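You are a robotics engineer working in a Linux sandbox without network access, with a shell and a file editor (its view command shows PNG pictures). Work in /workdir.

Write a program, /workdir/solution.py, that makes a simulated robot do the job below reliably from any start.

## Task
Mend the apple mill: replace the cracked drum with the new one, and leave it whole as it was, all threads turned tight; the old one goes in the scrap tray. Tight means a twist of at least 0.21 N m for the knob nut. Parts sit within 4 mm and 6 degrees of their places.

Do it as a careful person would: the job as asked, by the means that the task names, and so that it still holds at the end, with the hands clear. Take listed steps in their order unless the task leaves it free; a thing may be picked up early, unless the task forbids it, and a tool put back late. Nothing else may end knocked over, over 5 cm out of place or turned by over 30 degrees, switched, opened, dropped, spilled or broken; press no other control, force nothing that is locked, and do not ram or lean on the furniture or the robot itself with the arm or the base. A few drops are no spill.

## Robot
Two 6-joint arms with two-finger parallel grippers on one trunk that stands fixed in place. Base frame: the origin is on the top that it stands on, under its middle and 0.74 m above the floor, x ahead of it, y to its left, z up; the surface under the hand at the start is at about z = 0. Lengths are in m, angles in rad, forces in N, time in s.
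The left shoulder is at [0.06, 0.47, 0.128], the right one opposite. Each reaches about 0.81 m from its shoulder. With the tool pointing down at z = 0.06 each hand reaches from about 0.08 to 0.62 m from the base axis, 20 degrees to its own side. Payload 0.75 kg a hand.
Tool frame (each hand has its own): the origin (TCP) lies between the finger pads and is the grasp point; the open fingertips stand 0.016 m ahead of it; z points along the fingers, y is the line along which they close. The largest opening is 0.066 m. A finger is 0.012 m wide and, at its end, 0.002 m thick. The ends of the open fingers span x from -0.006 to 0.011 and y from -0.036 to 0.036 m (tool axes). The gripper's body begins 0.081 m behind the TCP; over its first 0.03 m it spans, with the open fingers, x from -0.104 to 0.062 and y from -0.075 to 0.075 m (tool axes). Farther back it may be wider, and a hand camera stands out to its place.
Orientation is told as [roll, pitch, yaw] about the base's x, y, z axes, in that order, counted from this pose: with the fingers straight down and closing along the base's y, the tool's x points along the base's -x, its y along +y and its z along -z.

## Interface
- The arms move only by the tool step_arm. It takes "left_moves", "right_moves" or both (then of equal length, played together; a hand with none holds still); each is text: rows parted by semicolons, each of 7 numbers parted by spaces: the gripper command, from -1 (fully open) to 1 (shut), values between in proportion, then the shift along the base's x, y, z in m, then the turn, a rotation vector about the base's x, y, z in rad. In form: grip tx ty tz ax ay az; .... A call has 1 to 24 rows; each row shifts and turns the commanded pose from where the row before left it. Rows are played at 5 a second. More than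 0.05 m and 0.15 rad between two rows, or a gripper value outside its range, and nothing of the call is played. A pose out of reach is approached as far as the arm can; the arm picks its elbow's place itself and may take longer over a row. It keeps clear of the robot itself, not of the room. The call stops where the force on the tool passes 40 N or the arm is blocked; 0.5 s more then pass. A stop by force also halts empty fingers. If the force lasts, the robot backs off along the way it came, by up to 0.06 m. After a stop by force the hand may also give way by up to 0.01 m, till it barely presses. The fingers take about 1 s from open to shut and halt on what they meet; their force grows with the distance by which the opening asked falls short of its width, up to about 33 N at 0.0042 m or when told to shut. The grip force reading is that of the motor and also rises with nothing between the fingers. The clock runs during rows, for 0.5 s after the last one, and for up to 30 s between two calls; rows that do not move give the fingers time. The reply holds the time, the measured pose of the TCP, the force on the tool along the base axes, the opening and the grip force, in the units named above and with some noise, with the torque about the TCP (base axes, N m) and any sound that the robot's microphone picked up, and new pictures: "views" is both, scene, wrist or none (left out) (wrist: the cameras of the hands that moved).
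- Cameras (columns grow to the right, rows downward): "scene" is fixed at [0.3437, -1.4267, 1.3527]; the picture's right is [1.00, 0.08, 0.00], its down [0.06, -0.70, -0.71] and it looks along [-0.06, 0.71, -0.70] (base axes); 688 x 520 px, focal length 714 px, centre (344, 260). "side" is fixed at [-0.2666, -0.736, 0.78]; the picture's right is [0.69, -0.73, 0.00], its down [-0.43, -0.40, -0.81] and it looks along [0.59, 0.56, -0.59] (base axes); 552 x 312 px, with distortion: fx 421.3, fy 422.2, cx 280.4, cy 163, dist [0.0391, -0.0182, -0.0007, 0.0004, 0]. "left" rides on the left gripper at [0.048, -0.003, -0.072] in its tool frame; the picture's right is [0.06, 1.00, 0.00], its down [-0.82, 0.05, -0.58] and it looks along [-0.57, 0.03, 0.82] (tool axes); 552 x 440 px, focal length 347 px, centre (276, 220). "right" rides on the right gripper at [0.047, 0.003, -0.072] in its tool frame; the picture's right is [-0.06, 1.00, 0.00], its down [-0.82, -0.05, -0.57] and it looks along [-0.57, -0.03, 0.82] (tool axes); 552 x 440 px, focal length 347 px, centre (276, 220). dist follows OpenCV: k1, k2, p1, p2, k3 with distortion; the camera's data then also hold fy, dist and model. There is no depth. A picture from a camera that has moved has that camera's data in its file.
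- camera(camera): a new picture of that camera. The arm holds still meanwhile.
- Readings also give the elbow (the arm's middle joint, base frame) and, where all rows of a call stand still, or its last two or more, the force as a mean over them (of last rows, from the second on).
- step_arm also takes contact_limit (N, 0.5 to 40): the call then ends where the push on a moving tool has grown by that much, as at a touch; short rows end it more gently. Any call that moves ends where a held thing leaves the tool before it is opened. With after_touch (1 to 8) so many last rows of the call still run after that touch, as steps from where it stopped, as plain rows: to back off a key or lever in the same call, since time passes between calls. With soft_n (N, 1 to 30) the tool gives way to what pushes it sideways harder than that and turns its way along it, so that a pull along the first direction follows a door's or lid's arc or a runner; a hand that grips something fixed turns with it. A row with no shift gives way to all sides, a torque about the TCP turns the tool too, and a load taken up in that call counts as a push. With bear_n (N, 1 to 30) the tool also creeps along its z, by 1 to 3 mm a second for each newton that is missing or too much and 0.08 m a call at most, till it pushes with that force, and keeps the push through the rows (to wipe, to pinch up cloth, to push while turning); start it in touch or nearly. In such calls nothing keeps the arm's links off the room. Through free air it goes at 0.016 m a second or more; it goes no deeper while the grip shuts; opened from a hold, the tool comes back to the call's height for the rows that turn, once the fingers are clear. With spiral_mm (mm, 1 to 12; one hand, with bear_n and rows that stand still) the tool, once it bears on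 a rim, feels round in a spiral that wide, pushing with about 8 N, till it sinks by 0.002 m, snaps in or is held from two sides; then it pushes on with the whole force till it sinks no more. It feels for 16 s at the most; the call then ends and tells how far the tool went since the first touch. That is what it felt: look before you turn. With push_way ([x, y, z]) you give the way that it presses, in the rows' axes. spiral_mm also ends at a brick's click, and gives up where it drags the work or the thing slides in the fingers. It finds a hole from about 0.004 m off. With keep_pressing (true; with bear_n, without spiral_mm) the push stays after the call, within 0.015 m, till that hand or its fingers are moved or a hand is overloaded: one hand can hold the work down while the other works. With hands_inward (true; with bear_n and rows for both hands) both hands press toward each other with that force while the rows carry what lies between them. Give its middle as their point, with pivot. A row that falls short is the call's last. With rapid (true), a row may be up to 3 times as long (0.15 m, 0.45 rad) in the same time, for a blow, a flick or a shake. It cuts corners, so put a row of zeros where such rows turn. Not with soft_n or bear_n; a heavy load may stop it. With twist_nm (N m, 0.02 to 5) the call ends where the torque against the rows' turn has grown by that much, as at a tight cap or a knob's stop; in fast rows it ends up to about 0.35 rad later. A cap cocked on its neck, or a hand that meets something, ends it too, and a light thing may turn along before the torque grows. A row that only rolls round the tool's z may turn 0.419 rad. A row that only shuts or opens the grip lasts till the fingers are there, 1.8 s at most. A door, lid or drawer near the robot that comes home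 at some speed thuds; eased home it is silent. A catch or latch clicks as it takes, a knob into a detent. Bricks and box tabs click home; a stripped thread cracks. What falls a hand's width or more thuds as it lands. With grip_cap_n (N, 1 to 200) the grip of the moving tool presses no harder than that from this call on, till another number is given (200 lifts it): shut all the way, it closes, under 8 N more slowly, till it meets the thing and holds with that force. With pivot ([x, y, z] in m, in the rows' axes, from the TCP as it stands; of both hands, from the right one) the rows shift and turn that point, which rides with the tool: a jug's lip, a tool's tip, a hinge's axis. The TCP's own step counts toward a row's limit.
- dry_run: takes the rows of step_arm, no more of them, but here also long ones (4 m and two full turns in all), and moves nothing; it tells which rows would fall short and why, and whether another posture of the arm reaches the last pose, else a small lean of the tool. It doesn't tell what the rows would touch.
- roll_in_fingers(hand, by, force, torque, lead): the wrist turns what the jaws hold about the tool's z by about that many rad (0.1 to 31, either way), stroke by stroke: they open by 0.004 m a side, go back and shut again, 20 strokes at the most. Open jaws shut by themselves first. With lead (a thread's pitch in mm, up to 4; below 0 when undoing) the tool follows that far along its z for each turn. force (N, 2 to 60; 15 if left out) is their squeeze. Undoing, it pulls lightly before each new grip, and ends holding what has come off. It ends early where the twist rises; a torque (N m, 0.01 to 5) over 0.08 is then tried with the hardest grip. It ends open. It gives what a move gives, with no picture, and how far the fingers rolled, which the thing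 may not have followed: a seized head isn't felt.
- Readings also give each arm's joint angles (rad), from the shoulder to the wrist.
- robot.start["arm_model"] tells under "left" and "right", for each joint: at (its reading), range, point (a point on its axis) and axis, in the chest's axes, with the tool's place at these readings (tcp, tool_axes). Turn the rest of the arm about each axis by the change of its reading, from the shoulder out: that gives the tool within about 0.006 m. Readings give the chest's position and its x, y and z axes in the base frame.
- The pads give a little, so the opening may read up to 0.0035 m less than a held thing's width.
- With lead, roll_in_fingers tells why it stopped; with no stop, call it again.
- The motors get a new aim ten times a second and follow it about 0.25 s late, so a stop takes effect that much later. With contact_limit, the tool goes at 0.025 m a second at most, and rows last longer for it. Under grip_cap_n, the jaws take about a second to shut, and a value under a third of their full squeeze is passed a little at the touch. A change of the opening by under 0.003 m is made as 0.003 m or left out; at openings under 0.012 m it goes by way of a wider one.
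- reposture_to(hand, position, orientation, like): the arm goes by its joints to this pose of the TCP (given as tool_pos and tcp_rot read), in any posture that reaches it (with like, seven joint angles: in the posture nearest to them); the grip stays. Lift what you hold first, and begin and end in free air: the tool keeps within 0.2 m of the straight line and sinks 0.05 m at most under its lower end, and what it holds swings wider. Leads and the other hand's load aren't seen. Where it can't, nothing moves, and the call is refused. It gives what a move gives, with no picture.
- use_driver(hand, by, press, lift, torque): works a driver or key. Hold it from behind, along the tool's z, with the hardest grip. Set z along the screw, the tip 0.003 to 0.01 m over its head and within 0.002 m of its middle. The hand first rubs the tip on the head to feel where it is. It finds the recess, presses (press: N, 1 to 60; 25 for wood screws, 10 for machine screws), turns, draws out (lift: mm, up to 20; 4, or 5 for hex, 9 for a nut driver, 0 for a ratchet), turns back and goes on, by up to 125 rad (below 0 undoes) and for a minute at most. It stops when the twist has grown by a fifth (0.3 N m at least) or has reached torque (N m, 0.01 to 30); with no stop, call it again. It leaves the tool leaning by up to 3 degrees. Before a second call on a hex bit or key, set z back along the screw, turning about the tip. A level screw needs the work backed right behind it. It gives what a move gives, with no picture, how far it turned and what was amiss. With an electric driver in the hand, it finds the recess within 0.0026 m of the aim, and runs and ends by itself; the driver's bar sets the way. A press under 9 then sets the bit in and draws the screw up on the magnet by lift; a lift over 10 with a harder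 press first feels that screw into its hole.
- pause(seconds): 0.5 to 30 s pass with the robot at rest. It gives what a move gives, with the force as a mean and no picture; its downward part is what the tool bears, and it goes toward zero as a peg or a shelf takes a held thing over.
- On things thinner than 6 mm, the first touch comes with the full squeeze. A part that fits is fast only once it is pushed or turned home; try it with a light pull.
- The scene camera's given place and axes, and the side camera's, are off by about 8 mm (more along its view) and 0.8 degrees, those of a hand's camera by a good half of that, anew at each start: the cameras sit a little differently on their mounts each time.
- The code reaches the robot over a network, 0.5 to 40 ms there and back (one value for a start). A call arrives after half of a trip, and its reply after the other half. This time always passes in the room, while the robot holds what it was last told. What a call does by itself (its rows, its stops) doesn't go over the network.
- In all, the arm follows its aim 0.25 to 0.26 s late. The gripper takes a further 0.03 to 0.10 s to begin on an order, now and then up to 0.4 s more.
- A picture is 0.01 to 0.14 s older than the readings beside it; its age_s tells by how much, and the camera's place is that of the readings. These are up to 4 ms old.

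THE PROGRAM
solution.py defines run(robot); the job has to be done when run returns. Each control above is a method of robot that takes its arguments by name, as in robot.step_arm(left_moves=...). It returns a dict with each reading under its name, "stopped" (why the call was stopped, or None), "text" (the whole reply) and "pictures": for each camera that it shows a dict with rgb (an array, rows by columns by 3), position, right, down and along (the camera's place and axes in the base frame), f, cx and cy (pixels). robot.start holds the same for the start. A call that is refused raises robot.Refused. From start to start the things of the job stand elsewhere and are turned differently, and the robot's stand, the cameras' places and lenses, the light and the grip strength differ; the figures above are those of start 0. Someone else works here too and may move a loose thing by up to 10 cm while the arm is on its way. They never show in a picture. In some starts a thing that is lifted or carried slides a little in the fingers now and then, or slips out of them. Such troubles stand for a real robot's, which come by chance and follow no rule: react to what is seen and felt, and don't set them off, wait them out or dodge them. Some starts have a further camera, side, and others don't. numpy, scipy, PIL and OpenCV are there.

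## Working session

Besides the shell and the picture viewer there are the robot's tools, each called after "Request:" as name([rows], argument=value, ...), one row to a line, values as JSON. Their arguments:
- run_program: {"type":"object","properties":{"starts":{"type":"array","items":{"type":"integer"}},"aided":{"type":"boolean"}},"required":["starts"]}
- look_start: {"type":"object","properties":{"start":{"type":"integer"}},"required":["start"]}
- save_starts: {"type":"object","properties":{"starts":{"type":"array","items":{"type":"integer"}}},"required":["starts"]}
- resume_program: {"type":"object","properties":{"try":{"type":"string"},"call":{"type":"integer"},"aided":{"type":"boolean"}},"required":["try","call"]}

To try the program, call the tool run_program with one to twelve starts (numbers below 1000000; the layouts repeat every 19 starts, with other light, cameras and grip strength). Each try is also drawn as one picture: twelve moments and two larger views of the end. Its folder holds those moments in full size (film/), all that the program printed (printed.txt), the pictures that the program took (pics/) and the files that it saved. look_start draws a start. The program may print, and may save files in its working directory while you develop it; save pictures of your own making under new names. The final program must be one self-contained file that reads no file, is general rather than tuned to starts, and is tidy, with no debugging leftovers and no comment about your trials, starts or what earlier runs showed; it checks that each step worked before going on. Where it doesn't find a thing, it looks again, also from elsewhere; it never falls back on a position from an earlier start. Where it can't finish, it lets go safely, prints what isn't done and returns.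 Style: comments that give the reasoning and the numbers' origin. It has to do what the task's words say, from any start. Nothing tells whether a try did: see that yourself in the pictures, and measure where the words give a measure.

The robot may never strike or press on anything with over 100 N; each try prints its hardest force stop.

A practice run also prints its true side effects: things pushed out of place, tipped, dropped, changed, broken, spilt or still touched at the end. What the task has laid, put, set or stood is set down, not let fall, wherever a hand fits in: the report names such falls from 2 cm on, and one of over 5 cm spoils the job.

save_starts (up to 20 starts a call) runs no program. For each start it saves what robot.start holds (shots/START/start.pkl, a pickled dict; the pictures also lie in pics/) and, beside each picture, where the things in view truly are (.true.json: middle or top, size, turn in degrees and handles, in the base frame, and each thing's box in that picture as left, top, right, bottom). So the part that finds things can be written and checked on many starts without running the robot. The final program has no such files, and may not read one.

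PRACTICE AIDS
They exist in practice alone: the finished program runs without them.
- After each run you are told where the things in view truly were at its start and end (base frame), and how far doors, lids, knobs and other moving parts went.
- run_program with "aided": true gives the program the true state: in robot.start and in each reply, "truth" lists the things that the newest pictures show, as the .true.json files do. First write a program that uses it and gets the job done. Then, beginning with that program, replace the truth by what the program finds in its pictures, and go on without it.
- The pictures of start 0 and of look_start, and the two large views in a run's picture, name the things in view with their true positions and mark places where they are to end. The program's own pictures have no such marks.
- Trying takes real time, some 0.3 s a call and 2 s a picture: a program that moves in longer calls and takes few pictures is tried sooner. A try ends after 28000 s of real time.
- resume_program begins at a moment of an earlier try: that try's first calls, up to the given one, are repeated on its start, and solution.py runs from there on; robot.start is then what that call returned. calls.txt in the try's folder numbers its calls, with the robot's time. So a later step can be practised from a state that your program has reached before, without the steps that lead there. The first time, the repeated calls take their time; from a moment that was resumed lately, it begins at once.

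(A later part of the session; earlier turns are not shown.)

Request:
run_program(starts=[72,73,74,78,80,81,82,83,84,85], aided=true)

```text
start 72: the program ran to its end; ended at 1578 s after 866 calls; force stops 0; side effects: none; picture: runs/055_start72/film.png
truly, at the start (base frame, m): new drum middle [0.163, 0.079, 0.024], turned -15.0 degrees; spacer ring middle [0.255, -0.132, 0.089], turned 90.0 degrees; handwheel middle [0.255, -0.164, 0.09], turned 90.0 degrees; bearing cap middle [0.255, -0.002, 0.104], turned -90.0 degrees; bearing cap middle [0.255, -0.118, 0.104], turned -90.0 degrees; wooden hopper middle [0.255, -0.06, 0.146], turned -90.0 degrees; knob nut middle [0.291, -0.002, 0.166], turned -90.0 degrees; knob nut middle [0.219, -0.118, 0.166], turned -90.0 degrees; cracked drum middle [0.255, -0.077, 0.09], turned -90.0 degrees; scrap tray inside top [0.43, 0.2, 0.004], turned -90.0 degrees; drum stand middle [0.27, 0.19, 0.018], turned -90.0 degrees; slotted block middle [0.23, -0.322, 0.009], turned -90.0 degrees; scrap tray middle [0.43, 0.2, 0.013], turned -90.0 degrees; leaflet middle [0.58, -0.359, 0.133], turned -70.0 degrees
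truly, at the end (base frame, m): new drum middle [0.255, -0.077, 0.09], turned -90.0 degrees; handwheel middle [0.255, -0.163, 0.089], turned 0.0 degrees; bearing cap middle [0.255, -0.003, 0.104], turned -90.0 degrees; bearing cap middle [0.255, -0.117, 0.104], turned -90.0 degrees; wooden hopper middle [0.256, -0.06, 0.146], turned -90.0 degrees; knob nut middle [0.291, -0.002, 0.166], turned -76.0 degrees; knob nut middle [0.219, -0.118, 0.166], turned -72.0 degrees; cracked drum middle [0.43, 0.203, 0.027], turned -90.0 degrees; scrap tray inside top [0.43, 0.2, 0.004], turned -90.0 degrees; slotted block middle [0.23, -0.322, 0.009], turned -90.0 degrees; leaflet middle [0.58, -0.359, 0.133], turned -70.0 degrees; drum stand middle [0.27, 0.19, 0.018], turned -90.0 degrees
866 DONE t 1577.9 cpu 165

start 73: the program ran to its end; ended at 1789 s after 973 calls; force stops 0; side effects: none; picture: runs/055_start73/film.png
truly, at the start (base frame, m): new drum middle [0.051, 0.129, 0.028], turned 20.0 degrees; handwheel middle [0.255, -0.064, 0.09], turned 90.0 degrees; bearing cap middle [0.255, 0.098, 0.104], turned -90.0 degrees; bearing cap middle [0.255, -0.018, 0.104], turned -90.0 degrees; wooden hopper middle [0.255, 0.04, 0.146], turned -90.0 degrees; knob nut middle [0.291, 0.098, 0.166], turned -90.0 degrees; knob nut middle [0.219, -0.018, 0.166], turned -90.0 degrees; cracked drum middle [0.255, 0.023, 0.09], turned -90.0 degrees; scrap tray inside top [0.43, 0.3, 0.004], turned -90.0 degrees; scrap tray middle [0.43, 0.3, 0.013], turned -90.0 degrees; drum stand middle [0.127, 0.194, 0.018], turned -59.0 degrees; leaflet middle [0.502, -0.206, 0.133], turned -93.0 degrees; slotted block middle [0.23, -0.222, 0.009], turned -90.0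 degrees
truly, at the end (base frame, m): new drum middle [0.255, 0.025, 0.09], turned -90.0 degrees; handwheel middle [0.255, -0.064, 0.089], turned 0.0 degrees; bearing cap middle [0.255, 0.098, 0.104], turned -90.0 degrees; bearing cap middle [0.255, -0.018, 0.104], turned -90.0 degrees; wooden hopper middle [0.256, 0.041, 0.146], turned -90.0 degrees; knob nut middle [0.291, 0.098, 0.166], turned -66.0 degrees; knob nut middle [0.219, -0.018, 0.166], turned -173.0 degrees; cracked drum middle [0.432, 0.3, 0.027], turned -90.0 degrees; scrap tray inside top [0.43, 0.3, 0.004], turned -90.0 degrees; scrap tray middle [0.43, 0.3, 0.013], turned -90.0 degrees; leaflet middle [0.502, -0.206, 0.133], turned -93.0 degrees; slotted block middle [0.23, -0.222, 0.009], turned -90.0 degrees
973 DONE t 1788.9 cpu 187

start 74: the program ran to its end; ended at 1585 s after 907 calls; force stops 0; side effects: none; picture: runs/055_start74/film.png
truly, at the start (base frame, m): new drum middle [0.244, 0.057, 0.024], turned 169.0 degrees; spacer ring middle [0.255, -0.133, 0.089], turned 90.0 degrees; handwheel middle [0.255, -0.164, 0.09], turned 90.0 degrees; bearing cap middle [0.255, -0.002, 0.104], turned -90.0 degrees; bearing cap middle [0.255, -0.118, 0.104], turned -90.0 degrees; wooden hopper middle [0.255, -0.06, 0.146], turned -90.0 degrees; knob nut middle [0.291, -0.002, 0.166], turned -90.0 degrees; knob nut middle [0.219, -0.118, 0.166], turned -90.0 degrees; cracked drum middle [0.255, -0.077, 0.09], turned -90.0 degrees; scrap tray inside top [0.43, 0.2, 0.004], turned -90.0 degrees; drum stand middle [0.27, 0.19, 0.018], turned -90.0 degrees; scrap tray middle [0.43, 0.2, 0.013], turned -90.0 degrees; slotted block middle [0.23, -0.322, 0.009],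 turned -90.0 degrees; leaflet middle [0.526, -0.305, 0.133], turned -99.0 degrees
truly, at the end (base frame, m): new drum middle [0.254, -0.074, 0.09], turned -90.0 degrees; spacer ring middle [0.398, -0.107, 0.012], turned 0.0 degrees; handwheel middle [0.354, -0.246, 0.049], turned -90.0 degrees; bearing cap middle [0.307, -0.436, 0.014], turned 135.0 degrees; bearing cap middle [0.102, 0.016, 0.014], turned -1.0 degrees; wooden hopper middle [0.057, 0.193, 0.028], turned -90.0 degrees; knob nut middle [0.086, -0.118, 0.04], turned -45.0 degrees; knob nut middle [0.114, -0.224, 0.04], turned -45.0 degrees; cracked drum middle [0.43, 0.201, 0.027], turned -90.0 degrees; scrap tray inside top [0.43, 0.2, 0.004], turned -90.0 degrees; slotted block middle [0.23, -0.322, 0.009], turned -90.0 degrees; leaflet middle [0.526, -0.305, 0.133], turned -99.0 degrees; drum stand middle [0.27, 0.19, 0.018], turned -90.0 degrees
FAILED 9 Trouble('4x Trying again: the bearing cap does not go in.')

start 78: the program ran to its end; ended at 1728 s after 938 calls; force stops 0; side effects: none; picture: runs/055_start78/film.png
truly, at the start (base frame, m): new drum middle [0.068, 0.224, 0.024], turned 24.0 degrees; spacer ring middle [0.255, -0.132, 0.089], turned 90.0 degrees; handwheel middle [0.255, -0.164, 0.09], turned 90.0 degrees; bearing cap middle [0.255, -0.002, 0.104], turned -90.0 degrees; bearing cap middle [0.255, -0.118, 0.104], turned -90.0 degrees; wooden hopper middle [0.255, -0.06, 0.146], turned -90.0 degrees; knob nut middle [0.291, -0.002, 0.166], turned -90.0 degrees; knob nut middle [0.219, -0.118, 0.166], turned -90.0 degrees; cracked drum middle [0.255, -0.077, 0.09], turned -90.0 degrees; scrap tray inside top [0.43, 0.2, 0.004], turned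 -90.0 degrees; drum stand middle [0.229, 0.178, 0.018], turned -115.0 degrees; scrap tray middle [0.43, 0.2, 0.013], turned -90.0 degrees; slotted block middle [0.23, -0.322, 0.009], turned -90.0 degrees
truly, at the end (base frame, m): new drum middle [0.255, -0.077, 0.09], turned -90.0 degrees; handwheel middle [0.256, -0.164, 0.089], turned 0.0 degrees; bearing cap middle [0.255, -0.002, 0.104], turned -90.0 degrees; bearing cap middle [0.255, -0.117, 0.104], turned -90.0 degrees; wooden hopper middle [0.255, -0.06, 0.146], turned -90.0 degrees; knob nut middle [0.291, -0.002, 0.166], turned -36.0 degrees; knob nut middle [0.219, -0.118, 0.166], turned 13.0 degrees; cracked drum middle [0.43, 0.202, 0.027], turned -90.0 degrees; scrap tray inside top [0.43, 0.2, 0.004], turned -90.0 degrees; slotted block middle [0.23, -0.322, 0.009], turned -90.0 degrees; leaflet middle [0.589, -0.407, 0.133], turned -90.0 degrees
938 DONE t 1727.9 cpu 176

start 80: the program ran to its end; ended at 1805 s after 969 calls; force stops 0; side effects: none; picture: runs/055_start80/film.png
truly, at the start (base frame, m): new drum middle [0.104, -0.141, 0.024], turned -105.0 degrees; handwheel middle [0.255, -0.164, 0.09], turned 90.0 degrees; bearing cap middle [0.255, -0.002, 0.104], turned -90.0 degrees; bearing cap middle [0.255, -0.118, 0.104], turned -90.0 degrees; wooden hopper middle [0.255, -0.06, 0.146], turned -90.0 degrees; knob nut middle [0.291, -0.002, 0.166], turned -90.0 degrees; knob nut middle [0.219, -0.118, 0.166], turned -90.0 degrees; cracked drum middle [0.255, -0.077, 0.09], turned -90.0 degrees; scrap tray inside top [0.43, 0.2, 0.004], turned -90.0 degrees; drum stand middle [0.27, 0.19, 0.018], turned -90.0 degrees; slotted block middle [0.23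, -0.322, 0.009], turned -90.0 degrees; scrap tray middle [0.43, 0.2, 0.013], turned -90.0 degrees; leaflet middle [0.553, -0.437, 0.133], turned -93.0 degrees
truly, at the end (base frame, m): new drum middle [0.255, -0.075, 0.09], turned -90.0 degrees; handwheel middle [0.256, -0.163, 0.09], turned 0.0 degrees; bearing cap middle [0.256, -0.001, 0.104], turned -90.0 degrees; bearing cap middle [0.256, -0.117, 0.104], turned -90.0 degrees; wooden hopper middle [0.255, -0.061, 0.146], turned -90.0 degrees; knob nut middle [0.291, -0.002, 0.166], turned -28.0 degrees; knob nut middle [0.219, -0.118, 0.166], turned 17.0 degrees; cracked drum middle [0.431, 0.199, 0.027], turned -89.0 degrees; scrap tray inside top [0.43, 0.2, 0.004], turned -90.0 degrees; leaflet middle [0.553, -0.437, 0.133], turned -93.0 degrees; slotted block middle [0.23, -0.322, 0.009], turned -90.0 degrees
969 DONE t 1804.7 cpu 188

start 81: the program ran to its end; ended at 1613 s after 866 calls; force stops 0; side effects: none; picture: runs/055_start81/film.png
truly, at the start (base frame, m): new drum middle [0.039, 0.2, 0.024], turned -125.0 degrees; handwheel middle [0.255, 0.036, 0.09], turned 90.0 degrees; bearing cap middle [0.255, 0.198, 0.104], turned -90.0 degrees; bearing cap middle [0.255, 0.082, 0.104], turned -90.0 degrees; wooden hopper middle [0.255, 0.14, 0.146], turned -90.0 degrees; knob nut middle [0.291, 0.198, 0.166], turned -90.0 degrees; knob nut middle [0.219, 0.082, 0.166], turned -90.0 degrees; cracked drum middle [0.255, 0.123, 0.09], turned -90.0 degrees; scrap tray inside top [0.43, 0.4, 0.004], turned -90.0 degrees; drum stand middle [0.27, 0.39, 0.018], turned -90.0 degrees; leaflet middle [0.519, -0.225, 0.133], turned -90.0 degrees; scrap tray middle [0.43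, 0.4, 0.013], turned -90.0 degrees
truly, at the end (base frame, m): new drum middle [0.255, 0.123, 0.09], turned -90.0 degrees; handwheel middle [0.255, 0.035, 0.089], turned 180.0 degrees; bearing cap middle [0.255, 0.198, 0.104], turned -90.0 degrees; bearing cap middle [0.255, 0.083, 0.104], turned -90.0 degrees; wooden hopper middle [0.256, 0.139, 0.146], turned -90.0 degrees; knob nut middle [0.291, 0.198, 0.166], turned -57.0 degrees; knob nut middle [0.219, 0.082, 0.166], turned -28.0 degrees; cracked drum middle [0.431, 0.401, 0.027], turned -90.0 degrees; scrap tray inside top [0.43, 0.4, 0.004], turned -90.0 degrees; drum stand middle [0.27, 0.39, 0.018], turned -90.0 degrees; scrap tray middle [0.43, 0.4, 0.013], turned -90.0 degrees; leaflet middle [0.519, -0.225, 0.133], turned -90.0 degrees
866 DONE t 1613.1 cpu 171

start 82: the program ran to its end; ended at 1818 s after 993 calls; force stops 0; side effects: none; picture: runs/055_start82/film.png
truly, at the start (base frame, m): new drum middle [0.139, 0.218, 0.028], turned 33.0 degrees; handwheel middle [0.255, -0.064, 0.09], turned 90.0 degrees; bearing cap middle [0.255, 0.098, 0.104], turned -90.0 degrees; bearing cap middle [0.255, -0.018, 0.104], turned -90.0 degrees; wooden hopper middle [0.255, 0.04, 0.146], turned -90.0 degrees; knob nut middle [0.291, 0.098, 0.166], turned -90.0 degrees; knob nut middle [0.219, -0.018, 0.166], turned -90.0 degrees; cracked drum middle [0.255, 0.023, 0.09], turned -90.0 degrees; scrap tray inside top [0.43, 0.3, 0.004], turned -90.0 degrees; drum stand middle [0.231, 0.216, 0.018], turned -81.0 degrees; leaflet middle [0.5, -0.366, 0.133], turned -96.0 degrees; scrap tray middle [0.43, 0.3, 0.013], turned -90.0 degrees; slotted block middle [0.23, -0.222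, 0.009], turned -90.0 degrees
truly, at the end (base frame, m): new drum middle [0.255, 0.026, 0.09], turned -90.0 degrees; handwheel middle [0.254, -0.062, 0.089], turned 0.0 degrees; bearing cap middle [0.256, 0.099, 0.104], turned -90.0 degrees; bearing cap middle [0.255, -0.017, 0.104], turned -90.0 degrees; wooden hopper middle [0.255, 0.041, 0.146], turned -90.0 degrees; knob nut middle [0.291, 0.098, 0.166], turned 25.0 degrees; knob nut middle [0.219, -0.018, 0.166], turned -80.0 degrees; cracked drum middle [0.431, 0.301, 0.027], turned -90.0 degrees; scrap tray inside top [0.43, 0.3, 0.004], turned -90.0 degrees; leaflet middle [0.5, -0.366, 0.133], turned -96.0 degrees; scrap tray middle [0.43, 0.3, 0.013], turned -90.0 degrees; slotted block middle [0.23, -0.222, 0.009], turned -90.0 degrees; drum stand middle [0.231, 0.218, 0.018], turned -82.0 degrees
993 DONE t 1818.2 cpu 194

start 83: the program ran to its end; ended at 1546 s after 820 calls; force stops 0; side effects: none; picture: runs/055_start83/film.png
truly, at the start (base frame, m): new drum middle [0.02, 0.255, 0.026], turned 146.0 degrees; handwheel middle [0.155, -0.114, 0.09], turned 90.0 degrees; bearing cap middle [0.155, 0.048, 0.104], turned -90.0 degrees; bearing cap middle [0.155, -0.068, 0.104], turned -90.0 degrees; wooden hopper middle [0.155, -0.01, 0.146], turned -90.0 degrees; knob nut middle [0.191, 0.048, 0.166], turned -90.0 degrees; knob nut middle [0.119, -0.068, 0.166], turned -90.0 degrees; cracked drum middle [0.155, -0.027, 0.09], turned -90.0 degrees; scrap tray inside top [0.33, 0.25, 0.004], turned -90.0 degrees; scrap tray middle [0.33, 0.25, 0.013], turned -90.0 degrees; drum stand middle [0.137, 0.259, 0.018], turned -88.0 degrees; leaflet middle [0.464,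 -0.21, 0.133], turned -104.0 degrees; slotted block middle [0.13, -0.272, 0.009], turned -90.0 degrees
truly, at the end (base frame, m): new drum middle [0.155, -0.028, 0.09], turned -90.0 degrees; handwheel middle [0.155, -0.114, 0.089], turned 180.0 degrees; bearing cap middle [0.155, 0.048, 0.104], turned -90.0 degrees; bearing cap middle [0.155, -0.067, 0.104], turned -90.0 degrees; wooden hopper middle [0.155, -0.011, 0.146], turned -90.0 degrees; knob nut middle [0.191, 0.048, 0.166], turned 51.0 degrees; knob nut middle [0.119, -0.068, 0.166], turned 71.0 degrees; cracked drum middle [0.331, 0.251, 0.027], turned -90.0 degrees; scrap tray inside top [0.33, 0.25, 0.004], turned -90.0 degrees; scrap tray middle [0.33, 0.25, 0.013], turned -90.0 degrees; leaflet middle [0.464, -0.21, 0.133], turned -104.0 degrees; slotted block middle [0.13, -0.272, 0.009], turned -90.0 degrees; drum stand middle [0.137, 0.259, 0.018], turned -88.0 degrees
820 DONE t 1545.5 cpu 161

start 84: the program ran to its end; ended at 1637 s after 883 calls; force stops 0; side effects: none; picture: runs/055_start84/film.png
truly, at the start (base frame, m): new drum middle [0.064, 0.144, 0.024], turned -124.0 degrees; spacer ring middle [0.255, -0.133, 0.089], turned 90.0 degrees; handwheel middle [0.255, -0.164, 0.09], turned 90.0 degrees; bearing cap middle [0.255, -0.002, 0.104], turned -90.0 degrees; bearing cap middle [0.255, -0.118, 0.104], turned -90.0 degrees; wooden hopper middle [0.255, -0.06, 0.146], turned -90.0 degrees; knob nut middle [0.291, -0.002, 0.166], turned -90.0 degrees; knob nut middle [0.219, -0.118, 0.166], turned -90.0 degrees; cracked drum middle [0.255, -0.077, 0.09], turned -90.0 degrees; scrap tray inside top [0.43, 0.2, 0.004], turned -90.0 degrees;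 drum stand middle [0.27, 0.19, 0.018], turned -90.0 degrees; leaflet middle [0.495, -0.257, 0.133], turned -95.0 degrees; scrap tray middle [0.43, 0.2, 0.013], turned -90.0 degrees; slotted block middle [0.23, -0.322, 0.009], turned -90.0 degrees
truly, at the end (base frame, m): new drum middle [0.255, -0.075, 0.09], turned -90.0 degrees; handwheel middle [0.254, -0.164, 0.089], turned 0.0 degrees; bearing cap middle [0.255, -0.002, 0.104], turned -90.0 degrees; bearing cap middle [0.256, -0.118, 0.104], turned -90.0 degrees; wooden hopper middle [0.255, -0.06, 0.146], turned -90.0 degrees; knob nut middle [0.291, -0.002, 0.166], turned -91.0 degrees; knob nut middle [0.219, -0.118, 0.166], turned 2.0 degrees; cracked drum middle [0.431, 0.203, 0.027], turned -90.0 degrees; scrap tray inside top [0.43, 0.2, 0.004], turned -90.0 degrees; slotted block middle [0.23, -0.322, 0.009], turned -90.0 degrees; leaflet middle [0.495, -0.257, 0.133], turned -95.0 degrees
883 DONE t 1636.8 cpu 171

start 85: the program ran to its end; ended at 1926 s after 1071 calls; force stops 1, the hardest at 40 N; side effects: none; picture: runs/055_start85/film.png
truly, at the start (base frame, m): new drum middle [0.25, 0.072, 0.024], turned 146.0 degrees; spacer ring middle [0.255, -0.133, 0.089], turned 90.0 degrees; handwheel middle [0.255, -0.164, 0.09], turned 90.0 degrees; bearing cap middle [0.255, -0.002, 0.104], turned -90.0 degrees; bearing cap middle [0.255, -0.118, 0.104], turned -90.0 degrees; wooden hopper middle [0.255, -0.06, 0.146], turned -90.0 degrees; knob nut middle [0.291, -0.002, 0.166], turned -90.0 degrees; knob nut middle [0.219, -0.118, 0.166], turned -90.0 degrees; cracked drum middle [0.255, -0.077, 0.09], turned -90.0 degrees; scrap tray inside top [0.43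, 0.2, 0.004], turned -90.0 degrees; drum stand middle [0.27, 0.19, 0.018], turned -90.0 degrees; slotted block middle [0.23, -0.322, 0.009], turned -90.0 degrees; scrap tray middle [0.43, 0.2, 0.013], turned -90.0 degrees; leaflet middle [0.547, -0.348, 0.133], turned -97.0 degrees
truly, at the end (base frame, m): new drum middle [0.255, -0.078, 0.09], turned -90.0 degrees; handwheel middle [0.255, -0.164, 0.089], turned 0.0 degrees; bearing cap middle [0.256, -0.002, 0.104], turned -90.0 degrees; bearing cap middle [0.255, -0.117, 0.104], turned -90.0 degrees; wooden hopper middle [0.256, -0.06, 0.146], turned -90.0 degrees; knob nut middle [0.291, -0.002, 0.166], turned -87.0 degrees; knob nut middle [0.219, -0.118, 0.166], turned 5.0 degrees; cracked drum middle [0.43, 0.201, 0.027], turned -90.0 degrees; scrap tray inside top [0.43, 0.2, 0.004], turned -90.0 degrees; slotted block middle [0.23, -0.322, 0.009], turned -90.0 degrees; leaflet middle [0.547, -0.348, 0.133], turned -97.0 degrees
1071 DONE t 1926.5 cpu 212
```

```bash
cd /workdir; cat lg.sh; grep -n "CHECKPOINT\|PRINT\|!!" runs/055_start74/log.txt | cut -c1-220 | head -60; echo; grep -n "PRINT\|!!" runs/055_start85/log.txt | cut -c1-260 | head -40
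```

```text
#!/bin/sh
# lg.sh RUN_start FROM TO [grep-v pattern] : short log between two call numbers
awk -v a=$2 -v b=$3 '$1>=a && $1<=b' runs/$1/log.txt | grep -v "${4:-went\|mill [lr] ok\|CHECKP\|roll }" | sed -E 's/( [01]\.[0-9][0-9]){6,}.*/ …/; s/; the commanded.*//; s/ +/ /g; s/bearing |spacer |knob |hand//g' | uniq | cut -c1-170
27:61 CHECKPOINT s00
66:137 CHECKPOINT s01
105:212 CHECKPOINT s02
125:248 CHECKPOINT s03
146:285 CHECKPOINT s04
166:319 CHECKPOINT s05
185:347 CHECKPOINT s06
204:375 CHECKPOINT s07
226:410 CHECKPOINT s08
251:450 CHECKPOINT s09
352:546 PRINT Trying again: the bearing cap does not go in.
459:656 PRINT Trying again: the bearing cap does not go in.
566:770 PRINT Trying again: the bearing cap does not go in.
673:885 PRINT Trying again: the bearing cap does not go in.

379:584 PRINT Trying again: the bearing cap does not go in.
382:586    !! step_arm stopped in row 5 (right hand): the force on the tool passed its limit at 40 N (the readings are from after the stop); the commanded pose is now the measured one stopped in row 5 (right hand): the force on the tool passed its limit at 40 
383:587 PRINT Trying again: the right arm stopped: stopped in row 5 (right hand): the force on the tool passed its limit at 40 N (the readings are from after the stop); the commanded pose is now the measured one.
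667:968    !! step_arm stopped in row 24 (right hand): the torque grew by the amount asked; the commanded pose is now the measured one stopped in row 24 (right hand): the torque grew by the amount asked; the commanded pose is now the measured one
708:1046    !! step_arm stopped in row 24 (right hand): the torque grew by the amount asked; the commanded pose is now the measured one stopped in row 24 (right hand): the torque grew by the amount asked; the commanded pose is now the measured one
725:1071 PRINT DONE t 1926.5 cpu 212
```

```bash
cd /workdir; cat src/g_work.py
```

```text
# ------------------------------------------------------------------ handling

PITCH = 1.25          # of the studs' thread, by how far a nut rises in a turn
THREAD = 8.0          # how far a nut rises before it is free
STROKE = 2.75         # the wrist rolls so far to either side: seven of the head's eight lobes in all
# The task asks for 0.21 N m.  The reading holds up to 0.1 N m of the wrist's own friction, and the
# lobes begin to slip in the fingers from about 0.4 N m on.
TIGHT = 0.42
# Where a part is tried next if it does not go in: the same spot once more, then round about it.
FEELING = [(0, 0)] * 2 + [(size * np.cos(angle), size * np.sin(angle)) for size in (1.0, 1.9)
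                          for angle in np.array([0, 180, 90, 270, 45, 225, 135, 315]) * DEG]


class Mechanic(Watcher):
    """Takes parts out of their places and puts them into others."""

    # -- taking

    def pick(self, thing, move):
        arm, grasp, thing.grasp = move.arm, move.grasp, move.grasp
        thing.tried.append(grasp)
        self.travel(arm, arm.within_reach(thing.pose @ grasp.tool @ pose(-HOVER * Z)))
        self.watch(arm, thing)
        arm.open_to(grasp.opening)
        arm.slide(arm.within_reach(thing.pose @ grasp.tool @ pose(-16 * Z)), 7)
        self.watch(arm, thing)
        if thing in self.nuts and thing.place:
            self.unscrew(arm, thing)
        else:
            tool = thing.pose @ grasp.tool
            arm.slide(tool, 4)
            arm.settle(tool, tool[:3, 2], 0.7)
            # The pads centre the part between them; the rest of the hand's miss stays.
            miss = (inv(arm.tool) @ tool)[:3, 3] * (1, 0, 1)
            self.close_on(arm, thing)
            self.hold(arm, thing, pose(miss) @ inv(grasp.tool))
        self.withdraw(arm)

    @staticmethod
    def close_on(arm, thing, force=200):
        arm.open_to(0, grip_cap_n=force)
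        if abs(arm.opening - thing.grasp.width) > 2.5 + 0.04 * thing.grasp.width:
            found, thing.sure = arm.opening, False
            arm.open_to(thing.grasp.opening)
            raise Trouble(f"the fingers closed to {found:.0f} mm, which is not the {thing.name}'s width")

    @staticmethod
    def hold(arm, thing, gripped):
        arm.held, thing.holder, thing.pose, thing.gripped = thing, arm, gripped, gripped

    def withdraw(self, arm):
        """Draws the held part straight out of its place, or lifts it off the table.  One that
        jams is let go, so that it can settle and be taken anew."""
        thing, place = arm.held, arm.held.place
        if place is None:
            return arm.slide(arm.within_reach(shifted(arm.tool, 20 * Z)), 4, free=False)

        def left():
            return place.depth + (thing.where - place.seat)[:3, 3] @ place.inward

        # Each mm that the hand stays behind its aim pulls with 3 N more.
        for beyond in (7, 12):
            with suppress(Stopped):
                arm.slide(arm.within_reach(shifted(arm.tool, -max(left() + beyond, 0) * place.inward)), 4, free=False)
            if left() < -1:
                thing.place = None
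                return
        self.let_go(arm)
        thing.sure = False
        raise Trouble(f"the {thing.name} does not come free")

    def rake(self, thing):
        arm, tool, way = self.raking(thing)
        self.travel(arm, tool @ pose(-HOVER * Z))
        planned = thing.pose
        self.watch(arm, thing)
        tool, thing.lost = shifted(tool, (thing.pose - planned)[:3, 3]), True
        arm.open_to(0)
        arm.slide(shifted(tool, 8 * Z), 6)
        for goal in (tool, shifted(tool, RAKE * way)):
            arm.slide(goal, 3, free=False)

    # -- putting

    def put(self, thing, move):
        arm, place = move.arm, move.place
        thing.pose, thing.gripped = thing.pose @ inv(move.twin), thing.gripped @ inv(move.twin)
        planned, first = thing.pose, place.origin @ move.local

        def goal(back=0.0, aside=0.0):
            where = place.origin @ move.local
            return pose(where[:3, 3] + aside - back * place.inward, (where if place.turning else first)[:3, :3])

        if place.host is None:
            thing.spot = first
            self.travel(arm, arm.within_reach(goal(CROSSING) @ inv(thing.pose)))
            self.watch_table(arm, first)
        self.travel(arm, arm.within_reach(goal(place.depth + 25) @ inv(thing.pose)))
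        self.watch(arm, place.host)
        if planned[2, :3] @ thing.pose[2, :3] < np.cos(10 * DEG) or np.isinf(place.effort(arm, goal() @ inv(thing.pose))):
            raise Trouble(f"the {thing.name} has shifted in the fingers")
        if thing in self.nuts and place.host:
            self.start_thread(arm, place, goal)
            self.screw(arm, thing)
        else:
            (self.set_down if place.tip is None else self.insert)(arm, place, goal)
            self.let_go(arm)
        self.back_off(arm)
        self.check(arm, thing, place)

    def line_up(self, arm, place, goal, back, aside):
        """Holds the part's tip before its seat until a look finds it there."""
        thing = arm.held

        def tool():
            return arm.within_reach(goal(back, aside) @ inv(thing.pose))

        for _ in range(3):
            if apart(tool(), arm.tool)[0] > 5:
                arm.slide(tool(), 4)
            arm.settle(tool(), place.inward, 0.35, apply(thing.pose, place.tip))
            self.watch(arm, place.host)
            miss = apply(thing.where - goal(back, aside), place.tip)
            if np.linalg.norm(np.cross(miss, place.inward)) < 0.5 and apart(tool(), arm.tool)[1] < 1.5:
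                break
        thing.place = place

    def set_down(self, arm, place, goal):
        """Lowers the held part until the hand stays behind its aim.  Heights are known to a few mm, so
        a hand that still follows 12 mm lower has a part that swivels in its fingers, and goes no farther."""
        thing = arm.held
        thing.place = place if place.host else None
        arm.slide(goal(10) @ inv(thing.pose), 4)
        if thing is self.wheel:
            # It stands on a narrow rim and tips from 5 degrees on.
            self.watch(arm, place.host)
            arm.settle(goal(10) @ inv(thing.pose), place.inward, 2)
        for back in range(4, -13, -4):
            tool = goal(back) @ inv(thing.pose)
            arm.slide(tool, 2, free=False)
            if (tool - arm.tool)[:3, 3] @ place.inward > 3:
                return

    def insert(self, arm, place, goal):
        """Pushes the held part home in short steps with a look after each: a part that catches
        gives way in the fingers long before the soft arm feels it."""
        thing, level = arm.held, place.depth
        for aside in FEELING @ np.linalg.svd([place.inward])[2][1:]:
            if level > place.depth - 3:
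                self.line_up(arm, place, goal, place.depth + 4, aside)
            else:
                arm.slide(goal(level + 4, aside) @ inv(thing.pose), 2, free=False)
            for back in (*np.arange(level - 6, 3, -9), -place.push):
                arm.slide(goal(back, aside) @ inv(thing.pose), 2, free=False)
                self.watch(arm, place.host)
                level = apply(goal() - thing.where, place.tip) @ place.inward
                if level > max(back + 3.5, 2.2):
                    break
            else:
                return
            level = min(level, place.depth)
        # It may not sit in the fingers as it seems to, so it is looked at afresh and gripped anew.
        thing.sure, thing.lost = False, True
        raise Trouble(f"the {thing.name} does not go in")

    @staticmethod
    def let_go(arm):
        thing = arm.held
        thing.pose, thing.holder, arm.held = thing.where, None, None
        # Easing the push first keeps the hand from springing at the part as it opens.
        arm.follow([arm.q], 2, free=False)
        arm.open_to(thing.grasp.opening)

    @staticmethod
    def back_off(arm):
        arm.slide(arm.within_reach(arm.tool @ pose(-HOVER * Z)), 7)
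        arm.open_to(WIDEST)

    def check(self, arm, thing, place):
        """Sees that a part has stayed where it was put.  If it does not seem so, a look from
        elsewhere is to decide.  A nut that was felt to come tight need not show."""
        left = thing.pose, thing.place
        if not self.sees(arm, thing):
            thing.sure = thing.tight
        elif place.host and not self.has_arrived(thing, place):
            (thing.pose, thing.place), thing.sure = left, False
        elif thing.kind.telltale:
            # Which way round the new drum lies is seen to once more before the caps shut it in.
            thing.sure = False

    # -- the knob nuts

    @staticmethod
    def roll(arm, angle, lead=0.0, step=0.39, **options):
        """Rolls the wrist, clockwise from above, and goes down by `lead` mm a turn."""
        change = arm.joints_for(shifted(arm.tool, -lead * angle / (2 * np.pi) * Z)) - arm.joints_for(arm.tool)
        change[5] = -arm.side * angle
        arm.play([arm.aim + change * share for share in np.linspace(0, 1, 1 + int(np.ceil(abs(angle) / step)))[1:]], **options)

    def grip_nut(self, arm, nut, rise, roll, force=200):
        """Winds the open fingers back to `roll` and shuts them on a nut that stands `rise` above its seat.
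        The height is reckoned and not taken from the hand, which would creep down on the hopper."""
        nut.pose, nut.sure, nut.tight = shifted(nut.place.seat, rise * Z), False, False
        self.roll(arm, roll + arm.side * arm.aim[5])
        tool = above(nut.pose[:3, 3] + NUT_GRIP * Z)
        tool = tool @ turned(Z, (roll + arm.side * arm.joints_for(tool)[5]) / DEG)
        if apart(tool, arm.tool)[0] > 6:
            arm.slide(tool, 4)
        arm.settle(tool, -Z, 1.2, tries=3)
        self.close_on(arm, nut, force)

    @staticmethod
    def comes_off(arm):
        """A light pull: 6 mm of aim are about 20 N.  A free nut follows by half of that at least, the
        rest being the arm's friction; one in its thread hardly gives, and the hand goes back."""
        aim, height = arm.aim, arm.tool[2, 3]
        arm.slide(shifted(arm.tool, 6 * Z), 4, free=False)
        if arm.tool[2, 3] - height > 1.5:
            return True
        arm.play([aim])
        return False

    def unscrew(self, arm, nut):
        rise = float(np.clip((nut.pose - nut.place.seat)[2, 3], 0, THREAD))
        for _ in range(14):
            self.grip_nut(arm, nut, rise, STROKE)
            self.roll(arm, -2 * STROKE, PITCH)
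            rise = min(rise + PITCH * STROKE / np.pi, THREAD)
            if self.comes_off(arm):
                return self.hold(arm, nut, inv(nut.grasp.tool))
            arm.open_to(42)
        raise Trouble("a knob nut does not come off")

    def start_thread(self, arm, place, goal):
        """Sets the held nut on its stud and turns it until it holds against a pull."""
        nut = arm.held
        self.roll(arm, -STROKE + arm.side * arm.aim[5])
        for aside in FEELING[:10] @ np.eye(3)[:2]:
            yaw = turned(Z, yaw_of(nut.where) / DEG)
            self.line_up(arm, place, lambda *where: goal(*where) @ yaw, place.depth + 5, aside)
            tool = arm.within_reach(goal(THREAD - 2.5, aside) @ yaw @ inv(nut.pose))
            arm.slide(tool, 2, free=False)
            # With its foot on the stud, a nut that sits askew swivels straight in the fingers.
            arm.slide(nudged(tool, np.r_[(goal(0, aside) - tool)[:2, 3], 0, swing(tool[:3, 2], -Z)]), 2, free=False)
            self.roll(arm, 2 * STROKE, PITCH)
            if not self.comes_off(arm):
                return self.let_go(arm)
            self.roll(arm, -2 * STROKE)
        raise Trouble("a knob nut does not take the thread")

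    def screw(self, arm, nut):
        """Runs a nut down with a light grip until it bears, then tightens it with the full one."""
        rise = THREAD - PITCH * STROKE / np.pi
        for _ in range(12):
            self.grip_nut(arm, nut, rise, -STROKE, 15)
            try:
                self.roll(arm, 2 * STROKE, PITCH, 0.39 if rise > 2.5 else 0.23, twist_nm=0.15)
            except Stopped:
                arm.open_to(42)
                self.tighten(arm, nut, rise)
            arm.open_to(42)
            if nut.tight:
                return
            rise = max(rise - PITCH * STROKE / np.pi, 0)
        raise Trouble("a knob nut does not come tight")

    def tighten(self, arm, nut, rise):
        """The wrist's motor gives 9 N m for each rad that it is kept from its aim, so steps of
        0.012 rad raise the twist by 0.1 N m at most."""
        self.grip_nut(arm, nut, rise, 0)
        for _ in range(60):
            self.roll(arm, 0.012 if arm.torque[2] > 0.12 else 0.03)
            if arm.torque[2] > TIGHT:
                nut.pose, nut.tight = nut.place.seat, True
                return self.roll(arm, -0.03)

    # -- whole moves

    def has_arrived(self, thing, place):
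        if thing.holder or thing.place is not (place if place.host else None):
            return False
        if place.host is None:
            # A part that has fallen may lie in the way of the next one, even if it stands upright.
            near = thing.spot is not None and apart(thing.pose, thing.spot)[0] < 25
            return near and np.linalg.norm(thing.kind.tilt(thing.pose, -Z)) < 10 * DEG
        return not self.in_mill(thing) or self.is_home(thing) and (thing.tight or thing not in self.nuts)

    def clear_hands(self):
        """Gets the hands out of whatever a move that failed has left them in."""
        for arm in self.arms:
            if arm.has_dropped():
                arm.held.lost = True
                self.let_go(arm)
            elif arm.held and arm.held.place:
                self.withdraw(arm)
            elif not arm.held and arm.grip == 1:
                arm.open_to(arm.opening + 12)
            if not arm.held and arm.grip > -1:
                self.back_off(arm)

    def unblock(self, thing, by, waiting):
        """Takes away the part that is in the way, or else drags the blocked one into the open."""
        thing.sure = False
        if by and by not in waiting:
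            self.bring(by, TABLE_TOP, (*waiting, thing))
        elif not self.in_mill(thing):
            self.rake(thing)

    def bring(self, thing, place, waiting=()):
        """Gets a part from wherever it is to a place.  After a trouble it begins again from what it then sees.
        `waiting` are the parts in whose way this one lies."""
        suspects = []
        if place.host and place not in thing.places:
            thing.places.append(place)
        for _ in range(20):
            if self.patience <= 0:
                break
            try:
                self.clear_hands()
                for needed in (place.host, thing):
                    if needed and not needed.holder and (needed.lost or not needed.sure):
                        self.make_sure(needed)
                while suspects:
                    with suppress(Trouble):
                        self.make_sure(suspects.pop())
                if self.has_arrived(thing, place):
                    return thing.tried.clear()
                if not thing.holder:
                    self.pick(thing, self.plan(thing, place))
                self.put(thing, self.plan(thing, place))
            except Trouble as trouble:
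                print(f"Trying again: {trouble}.")
                self.patience -= 1
                if isinstance(trouble, Blocked):
                    with suppress(Trouble):
                        self.unblock(thing, trouble.by, waiting)
                # What stopped a hand may be a thing that someone has moved; a part that fell or was dragged may have hit one.
                if isinstance(trouble, (Stopped, Blocked)) or any(arm.has_dropped() for arm in self.arms):
                    suspects = [other for other in self.near_hands() if other is not thing]
        raise Trouble(f"the {thing.name} could not be put in its place")

    def steps(self):
        """The leaflet's order backwards, and then forwards with the new drum."""
        return [*((part, TABLE_TOP) for part in (*self.nuts, self.hopper, self.wheel, self.ring, *self.caps)),
                (self.old_drum, self.scrap), (self.new_drum, self.old_drum.place),
                *((cap, cap.place) for cap in self.caps),
                *((part, replace(part.place, host=self.new_drum)) for part in (self.ring, self.wheel)),
                *((part, part.place) for part in (self.hopper, *self.nuts))]

    def stand_clear(self):
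        """Sets down anything that is still held, at worst just where the hand is, and takes the hands away."""
        with suppress(Trouble):
            self.clear_hands()
        for arm in self.arms:
            with suppress(Trouble):
                if arm.held:
                    self.put(arm.held, self.plan(arm.held, TABLE_TOP))
            with suppress(Trouble):
                if arm.held:
                    arm.follow(arm.line(shifted(arm.tool, -(lowest_point(arm, arm.tool) + 5) * Z)), 4, free=False, contact_limit=15)
            with suppress(Trouble):
                if arm.held:
                    self.let_go(arm)
                self.clear_hands()
                self.rest(arm)


def run(robot):
    mechanic = Mechanic(robot)
    steps = mechanic.steps()
    try:
        mechanic.survey()
        while steps:
            mechanic.bring(*steps[0])
            del steps[0]
        # The cracked drum is the one thing that has lain loose since it was put in its place.
        steps, mechanic.old_drum.sure = [(mechanic.old_drum, mechanic.scrap)], False
        mechanic.bring(*steps[0])
        print("The mill is mended, and the cracked drum lies in the scrap tray.")
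    except Trouble as trouble:
        print(f"Giving up: {trouble}.  Not done:")
        for thing, place in steps:
            print(f"  the {thing.name} to the {place.host.name if place.host else 'table'}")
    mechanic.stand_clear()
```

```bash
cd /workdir; ./lg.sh 055_start74 410 560 "mill [lr] ok\|CHECKP\|roll " | cut -c1-170 | head -130
```

```text
410 see cracked drum ok 0.72/306 0.73 d [-0.5 -0.5 -0.4 -0.1 -0.2 0.2] err [1.7 -0.3 0.2] y-90.0 t11 
410 STEP 8 new drum t 777.7 rss 320
410 inspect new drum
413 went l [113.5 176.2 176.8 180.0 25.0 30.0] miss [-0.0 -0.1 -0.5 -0.4 0.1 -0.1]
414 see new drum ok 0.77/267 0.75 d [2.4 0.2 -0.8 0.1 -0.3 -0.2] err [2.1 1.0 -1.3] y169.0 t0 …
414 choose new drum -> mill right from [-0.4 117.9 30.6 168.8 -15.0 -8.3] e4.9 to [-1.6 -8.7 97.9 168.4 -14.7 93.0] e1.1 0.7s
418 went l [49.0 558.7 330.0 180.0 0.0 179.6] miss [0.6 -0.3 2.1 0.0 -0.6 -0.4]
422 went r [-11.5 129.3 78.0 174.9 -16.0 -9.9] miss [1.5 0.1 4.1 0.7 -0.4 -0.3]
423 see new drum ok 0.59/335 0.59 d [-2.1 -0.7 0.6 -0.2 0.2 0.1] err [0.0 0.3 -0.7] y169.0 t0 
426 see new drum ok 0.51/340 0.52 d [0.2 0.1 0.1 -0.2 -0.0 -0.0] err [0.3 0.3 -0.5] y169.0 t0 
429 closed 45.6 F 33
430 push miss [0.1 -1.3 -6.5 -0.7 0.3 -0.1] F [5.2 17.7 -3.1]
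430 choose new drum -> mill right from [-2.9 117.1 52.5 170.4 -14.8 -8.7] e4.2 to [-1.7 -9.2 98.6 168.4 -14.7 93.0] e1.1 0.1s
436 went r [-1.7 -9.2 148.6 168.4 -14.7 93.0] miss [1.2 0.1 -0.1 0.1 -0.1 0.0]
437 held new drum ok 0.56/358 0.56 d [0.2 0.2 2.0 -0.1 0.3 -0.2] err [0.1 -0.1 0.3] y-90.0 t0 
439 push miss [-0.2 0.8 -0.8 -0.3 0.1 -0.1] F [1.3 0.2 1.7]
440 push miss [0.4 2.0 0.3 0.2 -0.1 0.3] F [0.8 1.2 1.7]
441 push miss [0.5 2.8 4.3 0.7 -0.5 0.1] F [-1.0 -1.8 10.4]
446 see new drum ok 0.68/410 0.69 d [-0.8 0.3 0.2 -0.9 -6.8 -0.2] err [-0.3 0.0 0.6] y-90.0 t7 
446 inspect new drum
449 went r [-55.9 3.2 227.7 180.0 10.0 180.0] miss [0.3 -0.4 -0.8 0.0 0.2 0.4]
450 see new drum ok 0.71/288 0.74 d [-0.2 -0.2 0.3 0.3 -0.4 -0.1] err [-0.6 -0.2 0.9] y-90.0 t7 …
450 STEP 9 cap t 866.9 rss 320
450 choose cap -> mill right from [33.3 -396.1 26.7 -179.7 -0.3 -135.2] e0.4 to [28.7 58.0 116.0 180.0 0.0 0.0] e0.2 0.7s
453 went r [33.2 -395.8 76.7 -179.7 -0.3 -135.2] miss [-0.5 -0.0 0.1 0.0 0.4 -0.2]
454 see cap ok 0.85/132 0.86 d [-0.0 0.1 0.1 0.3 -0.1 0.0] err [1.6 0.0 0.7] y135.0 t0 
457 see cap ok 0.79/143 0.78 d [-0.1 -0.4 0.4 -0.3 0.1 -0.1] err [1.5 -0.3 1.1] y135.0 t0 
460 closed 13.7 F 33
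461 push miss [-1.7 -0.1 -1.0 0.0 0.6 -0.2] F [1.5 0.2 -8.0]
461 choose cap -> mill right from [31.4 -396.1 44.1 179.9 -0.9 -135.4] e0.3 to [28.1 58.0 114.8 180.0 0.0 0.0] e0.2 0.7s
465 went r [28.1 58.0 190.0 180.0 0.0 0.0] miss [-2.8 1.5 1.9 0.2 0.3 0.1]
466 held cap ok 0.74/124 0.75 d [-0.1 0.1 -1.7 -0.0 -0.5 0.0] err [1.2 0.5 0.8] y-90.0 t1 
473 held cap ok 0.74/122 0.75 d [0.1 -0.1 -0.1 0.1 0.1 0.0] err [1.9 0.6 0.8] y-90.0 t0 
479 held cap ok 0.72/119 0.73 d [-0.0 -0.0 0.0 0.1 0.0 -0.0] err [1.3 -0.1 1.4] y-89.0 t1 
485 held cap ok 0.73/120 0.74 d [0.1 0.0 -0.0 0.0 0.1 -0.0] err [1.3 0.1 1.3] y-90.0 t0 
486 push miss [0.9 0.2 1.4 0.2 -0.1 -0.2] F [7.6 13.2 0.4]
487 held cap ok 0.76/125 0.77 d [0.0 0.1 -0.0 -0.1 0.0 -0.0] err [1.8 0.1 1.2] y-90.0 t0 
488 push miss [1.1 0.0 2.0 0.1 -0.1 -0.1] F [5.2 12.1 0.8]
489 held cap ok 0.77/126 0.77 d [-0.0 0.0 0.0 -0.1 -0.0 -0.0] err [1.9 0.2 1.1] y-90.0 t0 
490 push miss [0.3 -0.2 10.6 1.1 -0.5 -0.0] F [4.0 10.9 5.2]
491 held cap ok 0.78/127 0.79 d [0.0 -0.0 -0.0 -0.0 0.0 0.0] err [1.8 0.2 1.3] y-90.0 t1 
492 push miss [0.8 -0.8 0.2 0.4 -0.1 0.2] F [-4.9 -9.8 -6.5]
493 push miss [0.9 -0.4 5.8 0.5 -0.2 0.0] F [3.1 4.5 12.4]
494 held cap ok 0.77/127 0.79 d [-0.1 -0.0 0.1 0.2 0.0 0.0] err [1.8 0.1 0.6] y-90.0 t1 
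495 push miss [0.5 -1.1 0.3 0.2 -0.1 -0.2] F [-4.9 -11.3 -5.4]
496 push miss [1.3 -1.2 -0.6 -0.4 -0.0 -0.0] F [-0.6 1.2 1.4]
497 held cap ok 0.76/127 0.78 d [0.1 0.0 -0.1 -0.1 0.1 -0.0] err [1.3 0.0 0.9] y-90.0 t1 
498 push miss [1.2 -0.7 1.4 -0.1 -0.1 0.1] F [7.5 13.9 0.4]
499 held cap ok 0.80/135 0.81 d [-0.1 0.0 0.1 -0.1 -0.1 -0.0] err [2.0 0.5 1.7] y-90.0 t0 
500 push miss [0.9 -1.1 11.5 0.9 -0.6 0.1] F [5.9 9.9 6.0]
501 held cap ok 0.84/139 0.84 d [-0.0 0.1 0.0 -0.1 -0.0 -0.0] err [1.1 -1.0 2.3] y-90.0 t1 
502 push miss [0.9 -0.7 0.7 0.6 -0.2 0.0] F [-3.1 -7.8 -6.7]
503 push miss [2.2 -0.4 4.7 0.8 -0.3 0.0] F [4.4 8.4 10.5]
504 held cap ok 0.79/132 0.78 d [-0.2 0.2 -1.1 -0.3 -1.2 -0.2] err [1.2 -0.5 1.6] y-90.0 t1 
505 push miss [-0.0 -1.4 -2.2 -0.1 0.0 -0.2] F [-4.5 -9.9 -5.7]
506 push miss [0.9 -1.6 6.1 0.1 -0.2 -0.0] F [0.2 -1.6 6.8]
507 held cap ok 0.77/130 0.78 d [-0.2 -0.0 -0.7 0.1 -1.0 -0.0] err [1.2 -0.3 1.7] y-90.0 t1 
508 push miss [2.0 -1.2 0.1 0.0 -0.1 -0.0] F [3.7 8.8 -4.7]
509 push miss [2.5 -1.3 6.0 0.2 -0.3 0.1] F [1.0 0.7 9.5]
510 held cap ok 0.82/140 0.81 d [-0.2 0.2 -0.2 -0.2 -1.3 -0.2] err [1.4 -0.5 1.4] y-90.0 t0 
511 push miss [1.3 -1.2 -1.5 0.0 0.1 -0.3] F [-5.3 -10.4 -5.7]
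512 push miss [1.1 -1.3 5.2 0.3 -0.3 -0.3] F [2.0 5.4 11.4]
513 held cap ok 0.81/138 0.81 d [-0.4 -0.1 -1.7 0.0 -1.7 0.2] err [1.9 -1.1 1.7] y-90.0 t2 
514 push miss [1.7 -0.7 -0.8 0.1 0.2 -0.1] F [6.1 12.6 -2.6]
515 push miss [2.5 -0.7 6.3 0.4 -0.3 0.1] F [2.6 5.0 11.9]
516 held cap ok 0.81/141 0.83 d [-0.2 0.1 -1.0 0.0 -1.5 -0.1] err [2.0 -0.7 1.9] y-90.0 t1 
517 push miss [0.4 0.3 0.0 -0.2 0.1 -0.1] F [-2.2 -6.5 -4.6]
518 push miss [0.1 -0.4 6.8 0.6 -0.4 0.1] F [4.9 10.6 3.4]
519 held cap ok 0.79/136 0.79 d [-0.2 -0.1 0.3 0.1 -0.2 0.0] err [1.8 -1.2 1.9] y-90.0 t0 
520 push miss [1.5 -1.6 0.5 0.1 -0.0 0.0] F [-3.7 -11.4 -5.3]
521 push miss [2.4 -1.7 4.9 0.5 -0.5 0.3] F [2.7 4.4 11.9]
522 held cap ok 0.72/127 0.79 d [-0.1 -0.0 -1.2 0.1 -1.4 -0.0] err [1.9 -0.9 1.6] y-90.0 t1 
523 push miss [1.9 -2.4 -0.4 0.0 0.1 -0.4] F [-3.6 -12.0 -5.9]
524 push miss [1.8 -2.4 5.7 0.1 -0.5 -0.3] F [0.0 2.1 13.8]
525 held cap ok 0.47/85 0.79 WIDE d [-0.1 0.1 -1.3 -0.1 -1.5 0.0] err [2.0 -1.2 1.6] y-90.0 t2 
526 push miss [1.2 0.5 -2.5 -0.1 0.1 -0.2] F [6.5 14.3 -3.0]
527 push miss [1.2 0.2 7.1 0.8 -0.3 0.1] F [5.2 12.9 2.7]
528 held cap ok 0.81/130 0.81 d [0.1 -0.0 -0.1 0.0 0.1 0.0] err [1.2 -0.9 2.3] y-90.0 t0 
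529 push miss [-0.6 -0.6 -0.1 -0.0 0.0 -0.1] F [-5.3 -12.8 -4.6]
530 push miss [0.2 -0.6 5.2 0.2 0.1 0.3] F [0.4 0.8 11.1]
531 held cap ok 0.79/127 0.79 d [-0.1 0.1 -0.4 -0.1 -0.7 -0.0] err [2.0 -0.8 2.0] y-90.0 t1 
532 push miss [3.1 -1.8 -3.3 -0.3 0.1 0.0] F [4.9 9.6 -5.7]
533 push miss [3.0 -1.3 6.7 0.3 -0.5 0.1] F [4.6 10.0 3.3]
534 held cap ok 0.78/126 0.78 d [0.1 -0.1 -0.1 0.3 0.0 0.1] err [0.8 -1.2 2.1] y-90.0 t0 
535 push miss [-0.6 -1.9 -1.1 -0.1 -0.2 -0.1] F [-4.4 -11.6 -5.2]
536 push miss [-0.1 -1.9 5.4 0.0 -0.2 0.1] F [-4.0 -8.4 5.9]
537 held cap ok 0.79/126 0.79 d [-0.1 0.0 -0.3 -0.1 -0.6 0.0] err [1.7 -0.5 1.9] y-90.0 t1 
538 push miss [2.2 -0.1 -2.9 -0.1 0.1 -0.2] F [7.2 16.1 -3.0]
539 push miss [2.3 -0.3 6.6 0.8 -0.3 -0.3] F [5.5 13.3 3.0]
540 held cap ok 0.80/128 0.79 d [0.0 -0.2 -0.0 0.3 -0.0 0.1] err [0.8 -1.5 2.0] y-90.0 t1 
541 push miss [-0.7 -0.2 -0.5 -0.0 -0.1 0.2] F [-4.0 -10.8 -5.4]
542 push miss [0.2 -0.2 5.3 0.3 -0.2 0.3] F [1.1 2.5 8.5]
543 held cap ok 0.77/122 0.76 d [-0.1 0.1 -0.4 -0.2 -0.7 -0.0] err [1.7 -0.7 1.9] y-89.0 t1 
544 push miss [2.3 -2.3 -2.1 0.1 0.3 -0.4] F [-3.4 -9.5 -5.5]
545 push miss [3.3 -1.9 5.9 0.3 -0.1 -0.5] F [-0.4 -0.3 9.8]
546 held cap ok 0.75/119 0.75 d [-0.0 -0.1 -0.5 0.2 -0.7 0.1] err [1.8 -1.2 2.0] y-90.0 t1 
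546 PRINT Trying again: the cap does not go in.
547 push miss [-0.3 -0.3 -2.8 -0.2 0.0 0.2] F [0.6 2.6 -7.0]
547 choose cap -> table right from [27.3 57.5 164.9 -179.8 -12.3 -0.5] e0.5 to [33.9 -394.7 20.8 179.9 -12.8 -135.2] e0.3 0.7s
551 went r [33.9 -394.7 140.8 179.9 -12.8 -135.2] miss [-1.2 0.6 0.7 -0.2 0.0 -0.3]
552 held cap ok 0.72/125 0.72 d [-0.8 -0.0 1.2 -0.3 -0.4 -0.2] err [-0.8 0.3 1.2] y135.0 t1 
554 went r [33.4 -394.8 47.3 -179.7 -13.2 -135.4] miss [0.8 -0.8 -0.8 -0.0 0.3 -0.0]
555 held cap ok 0.83/143 0.82 d [-0.1 -0.1 0.2 0.1 -0.1 0.1] err [0.6 -1.2 0.8] y135.0 t1 
557 push miss [-0.7 -0.5 0.2 -0.0 -0.0 0.0] F [0.3 0.6 1.1]
558 push miss [-0.2 -0.2 1.3 -0.2 0.0 -0.2] F [-0.3 -1.1 10.1]
559 push miss [-0.3 -0.1 5.1 -0.2 -0.0 -0.1] F [-3.5 0.3 20.4]
```

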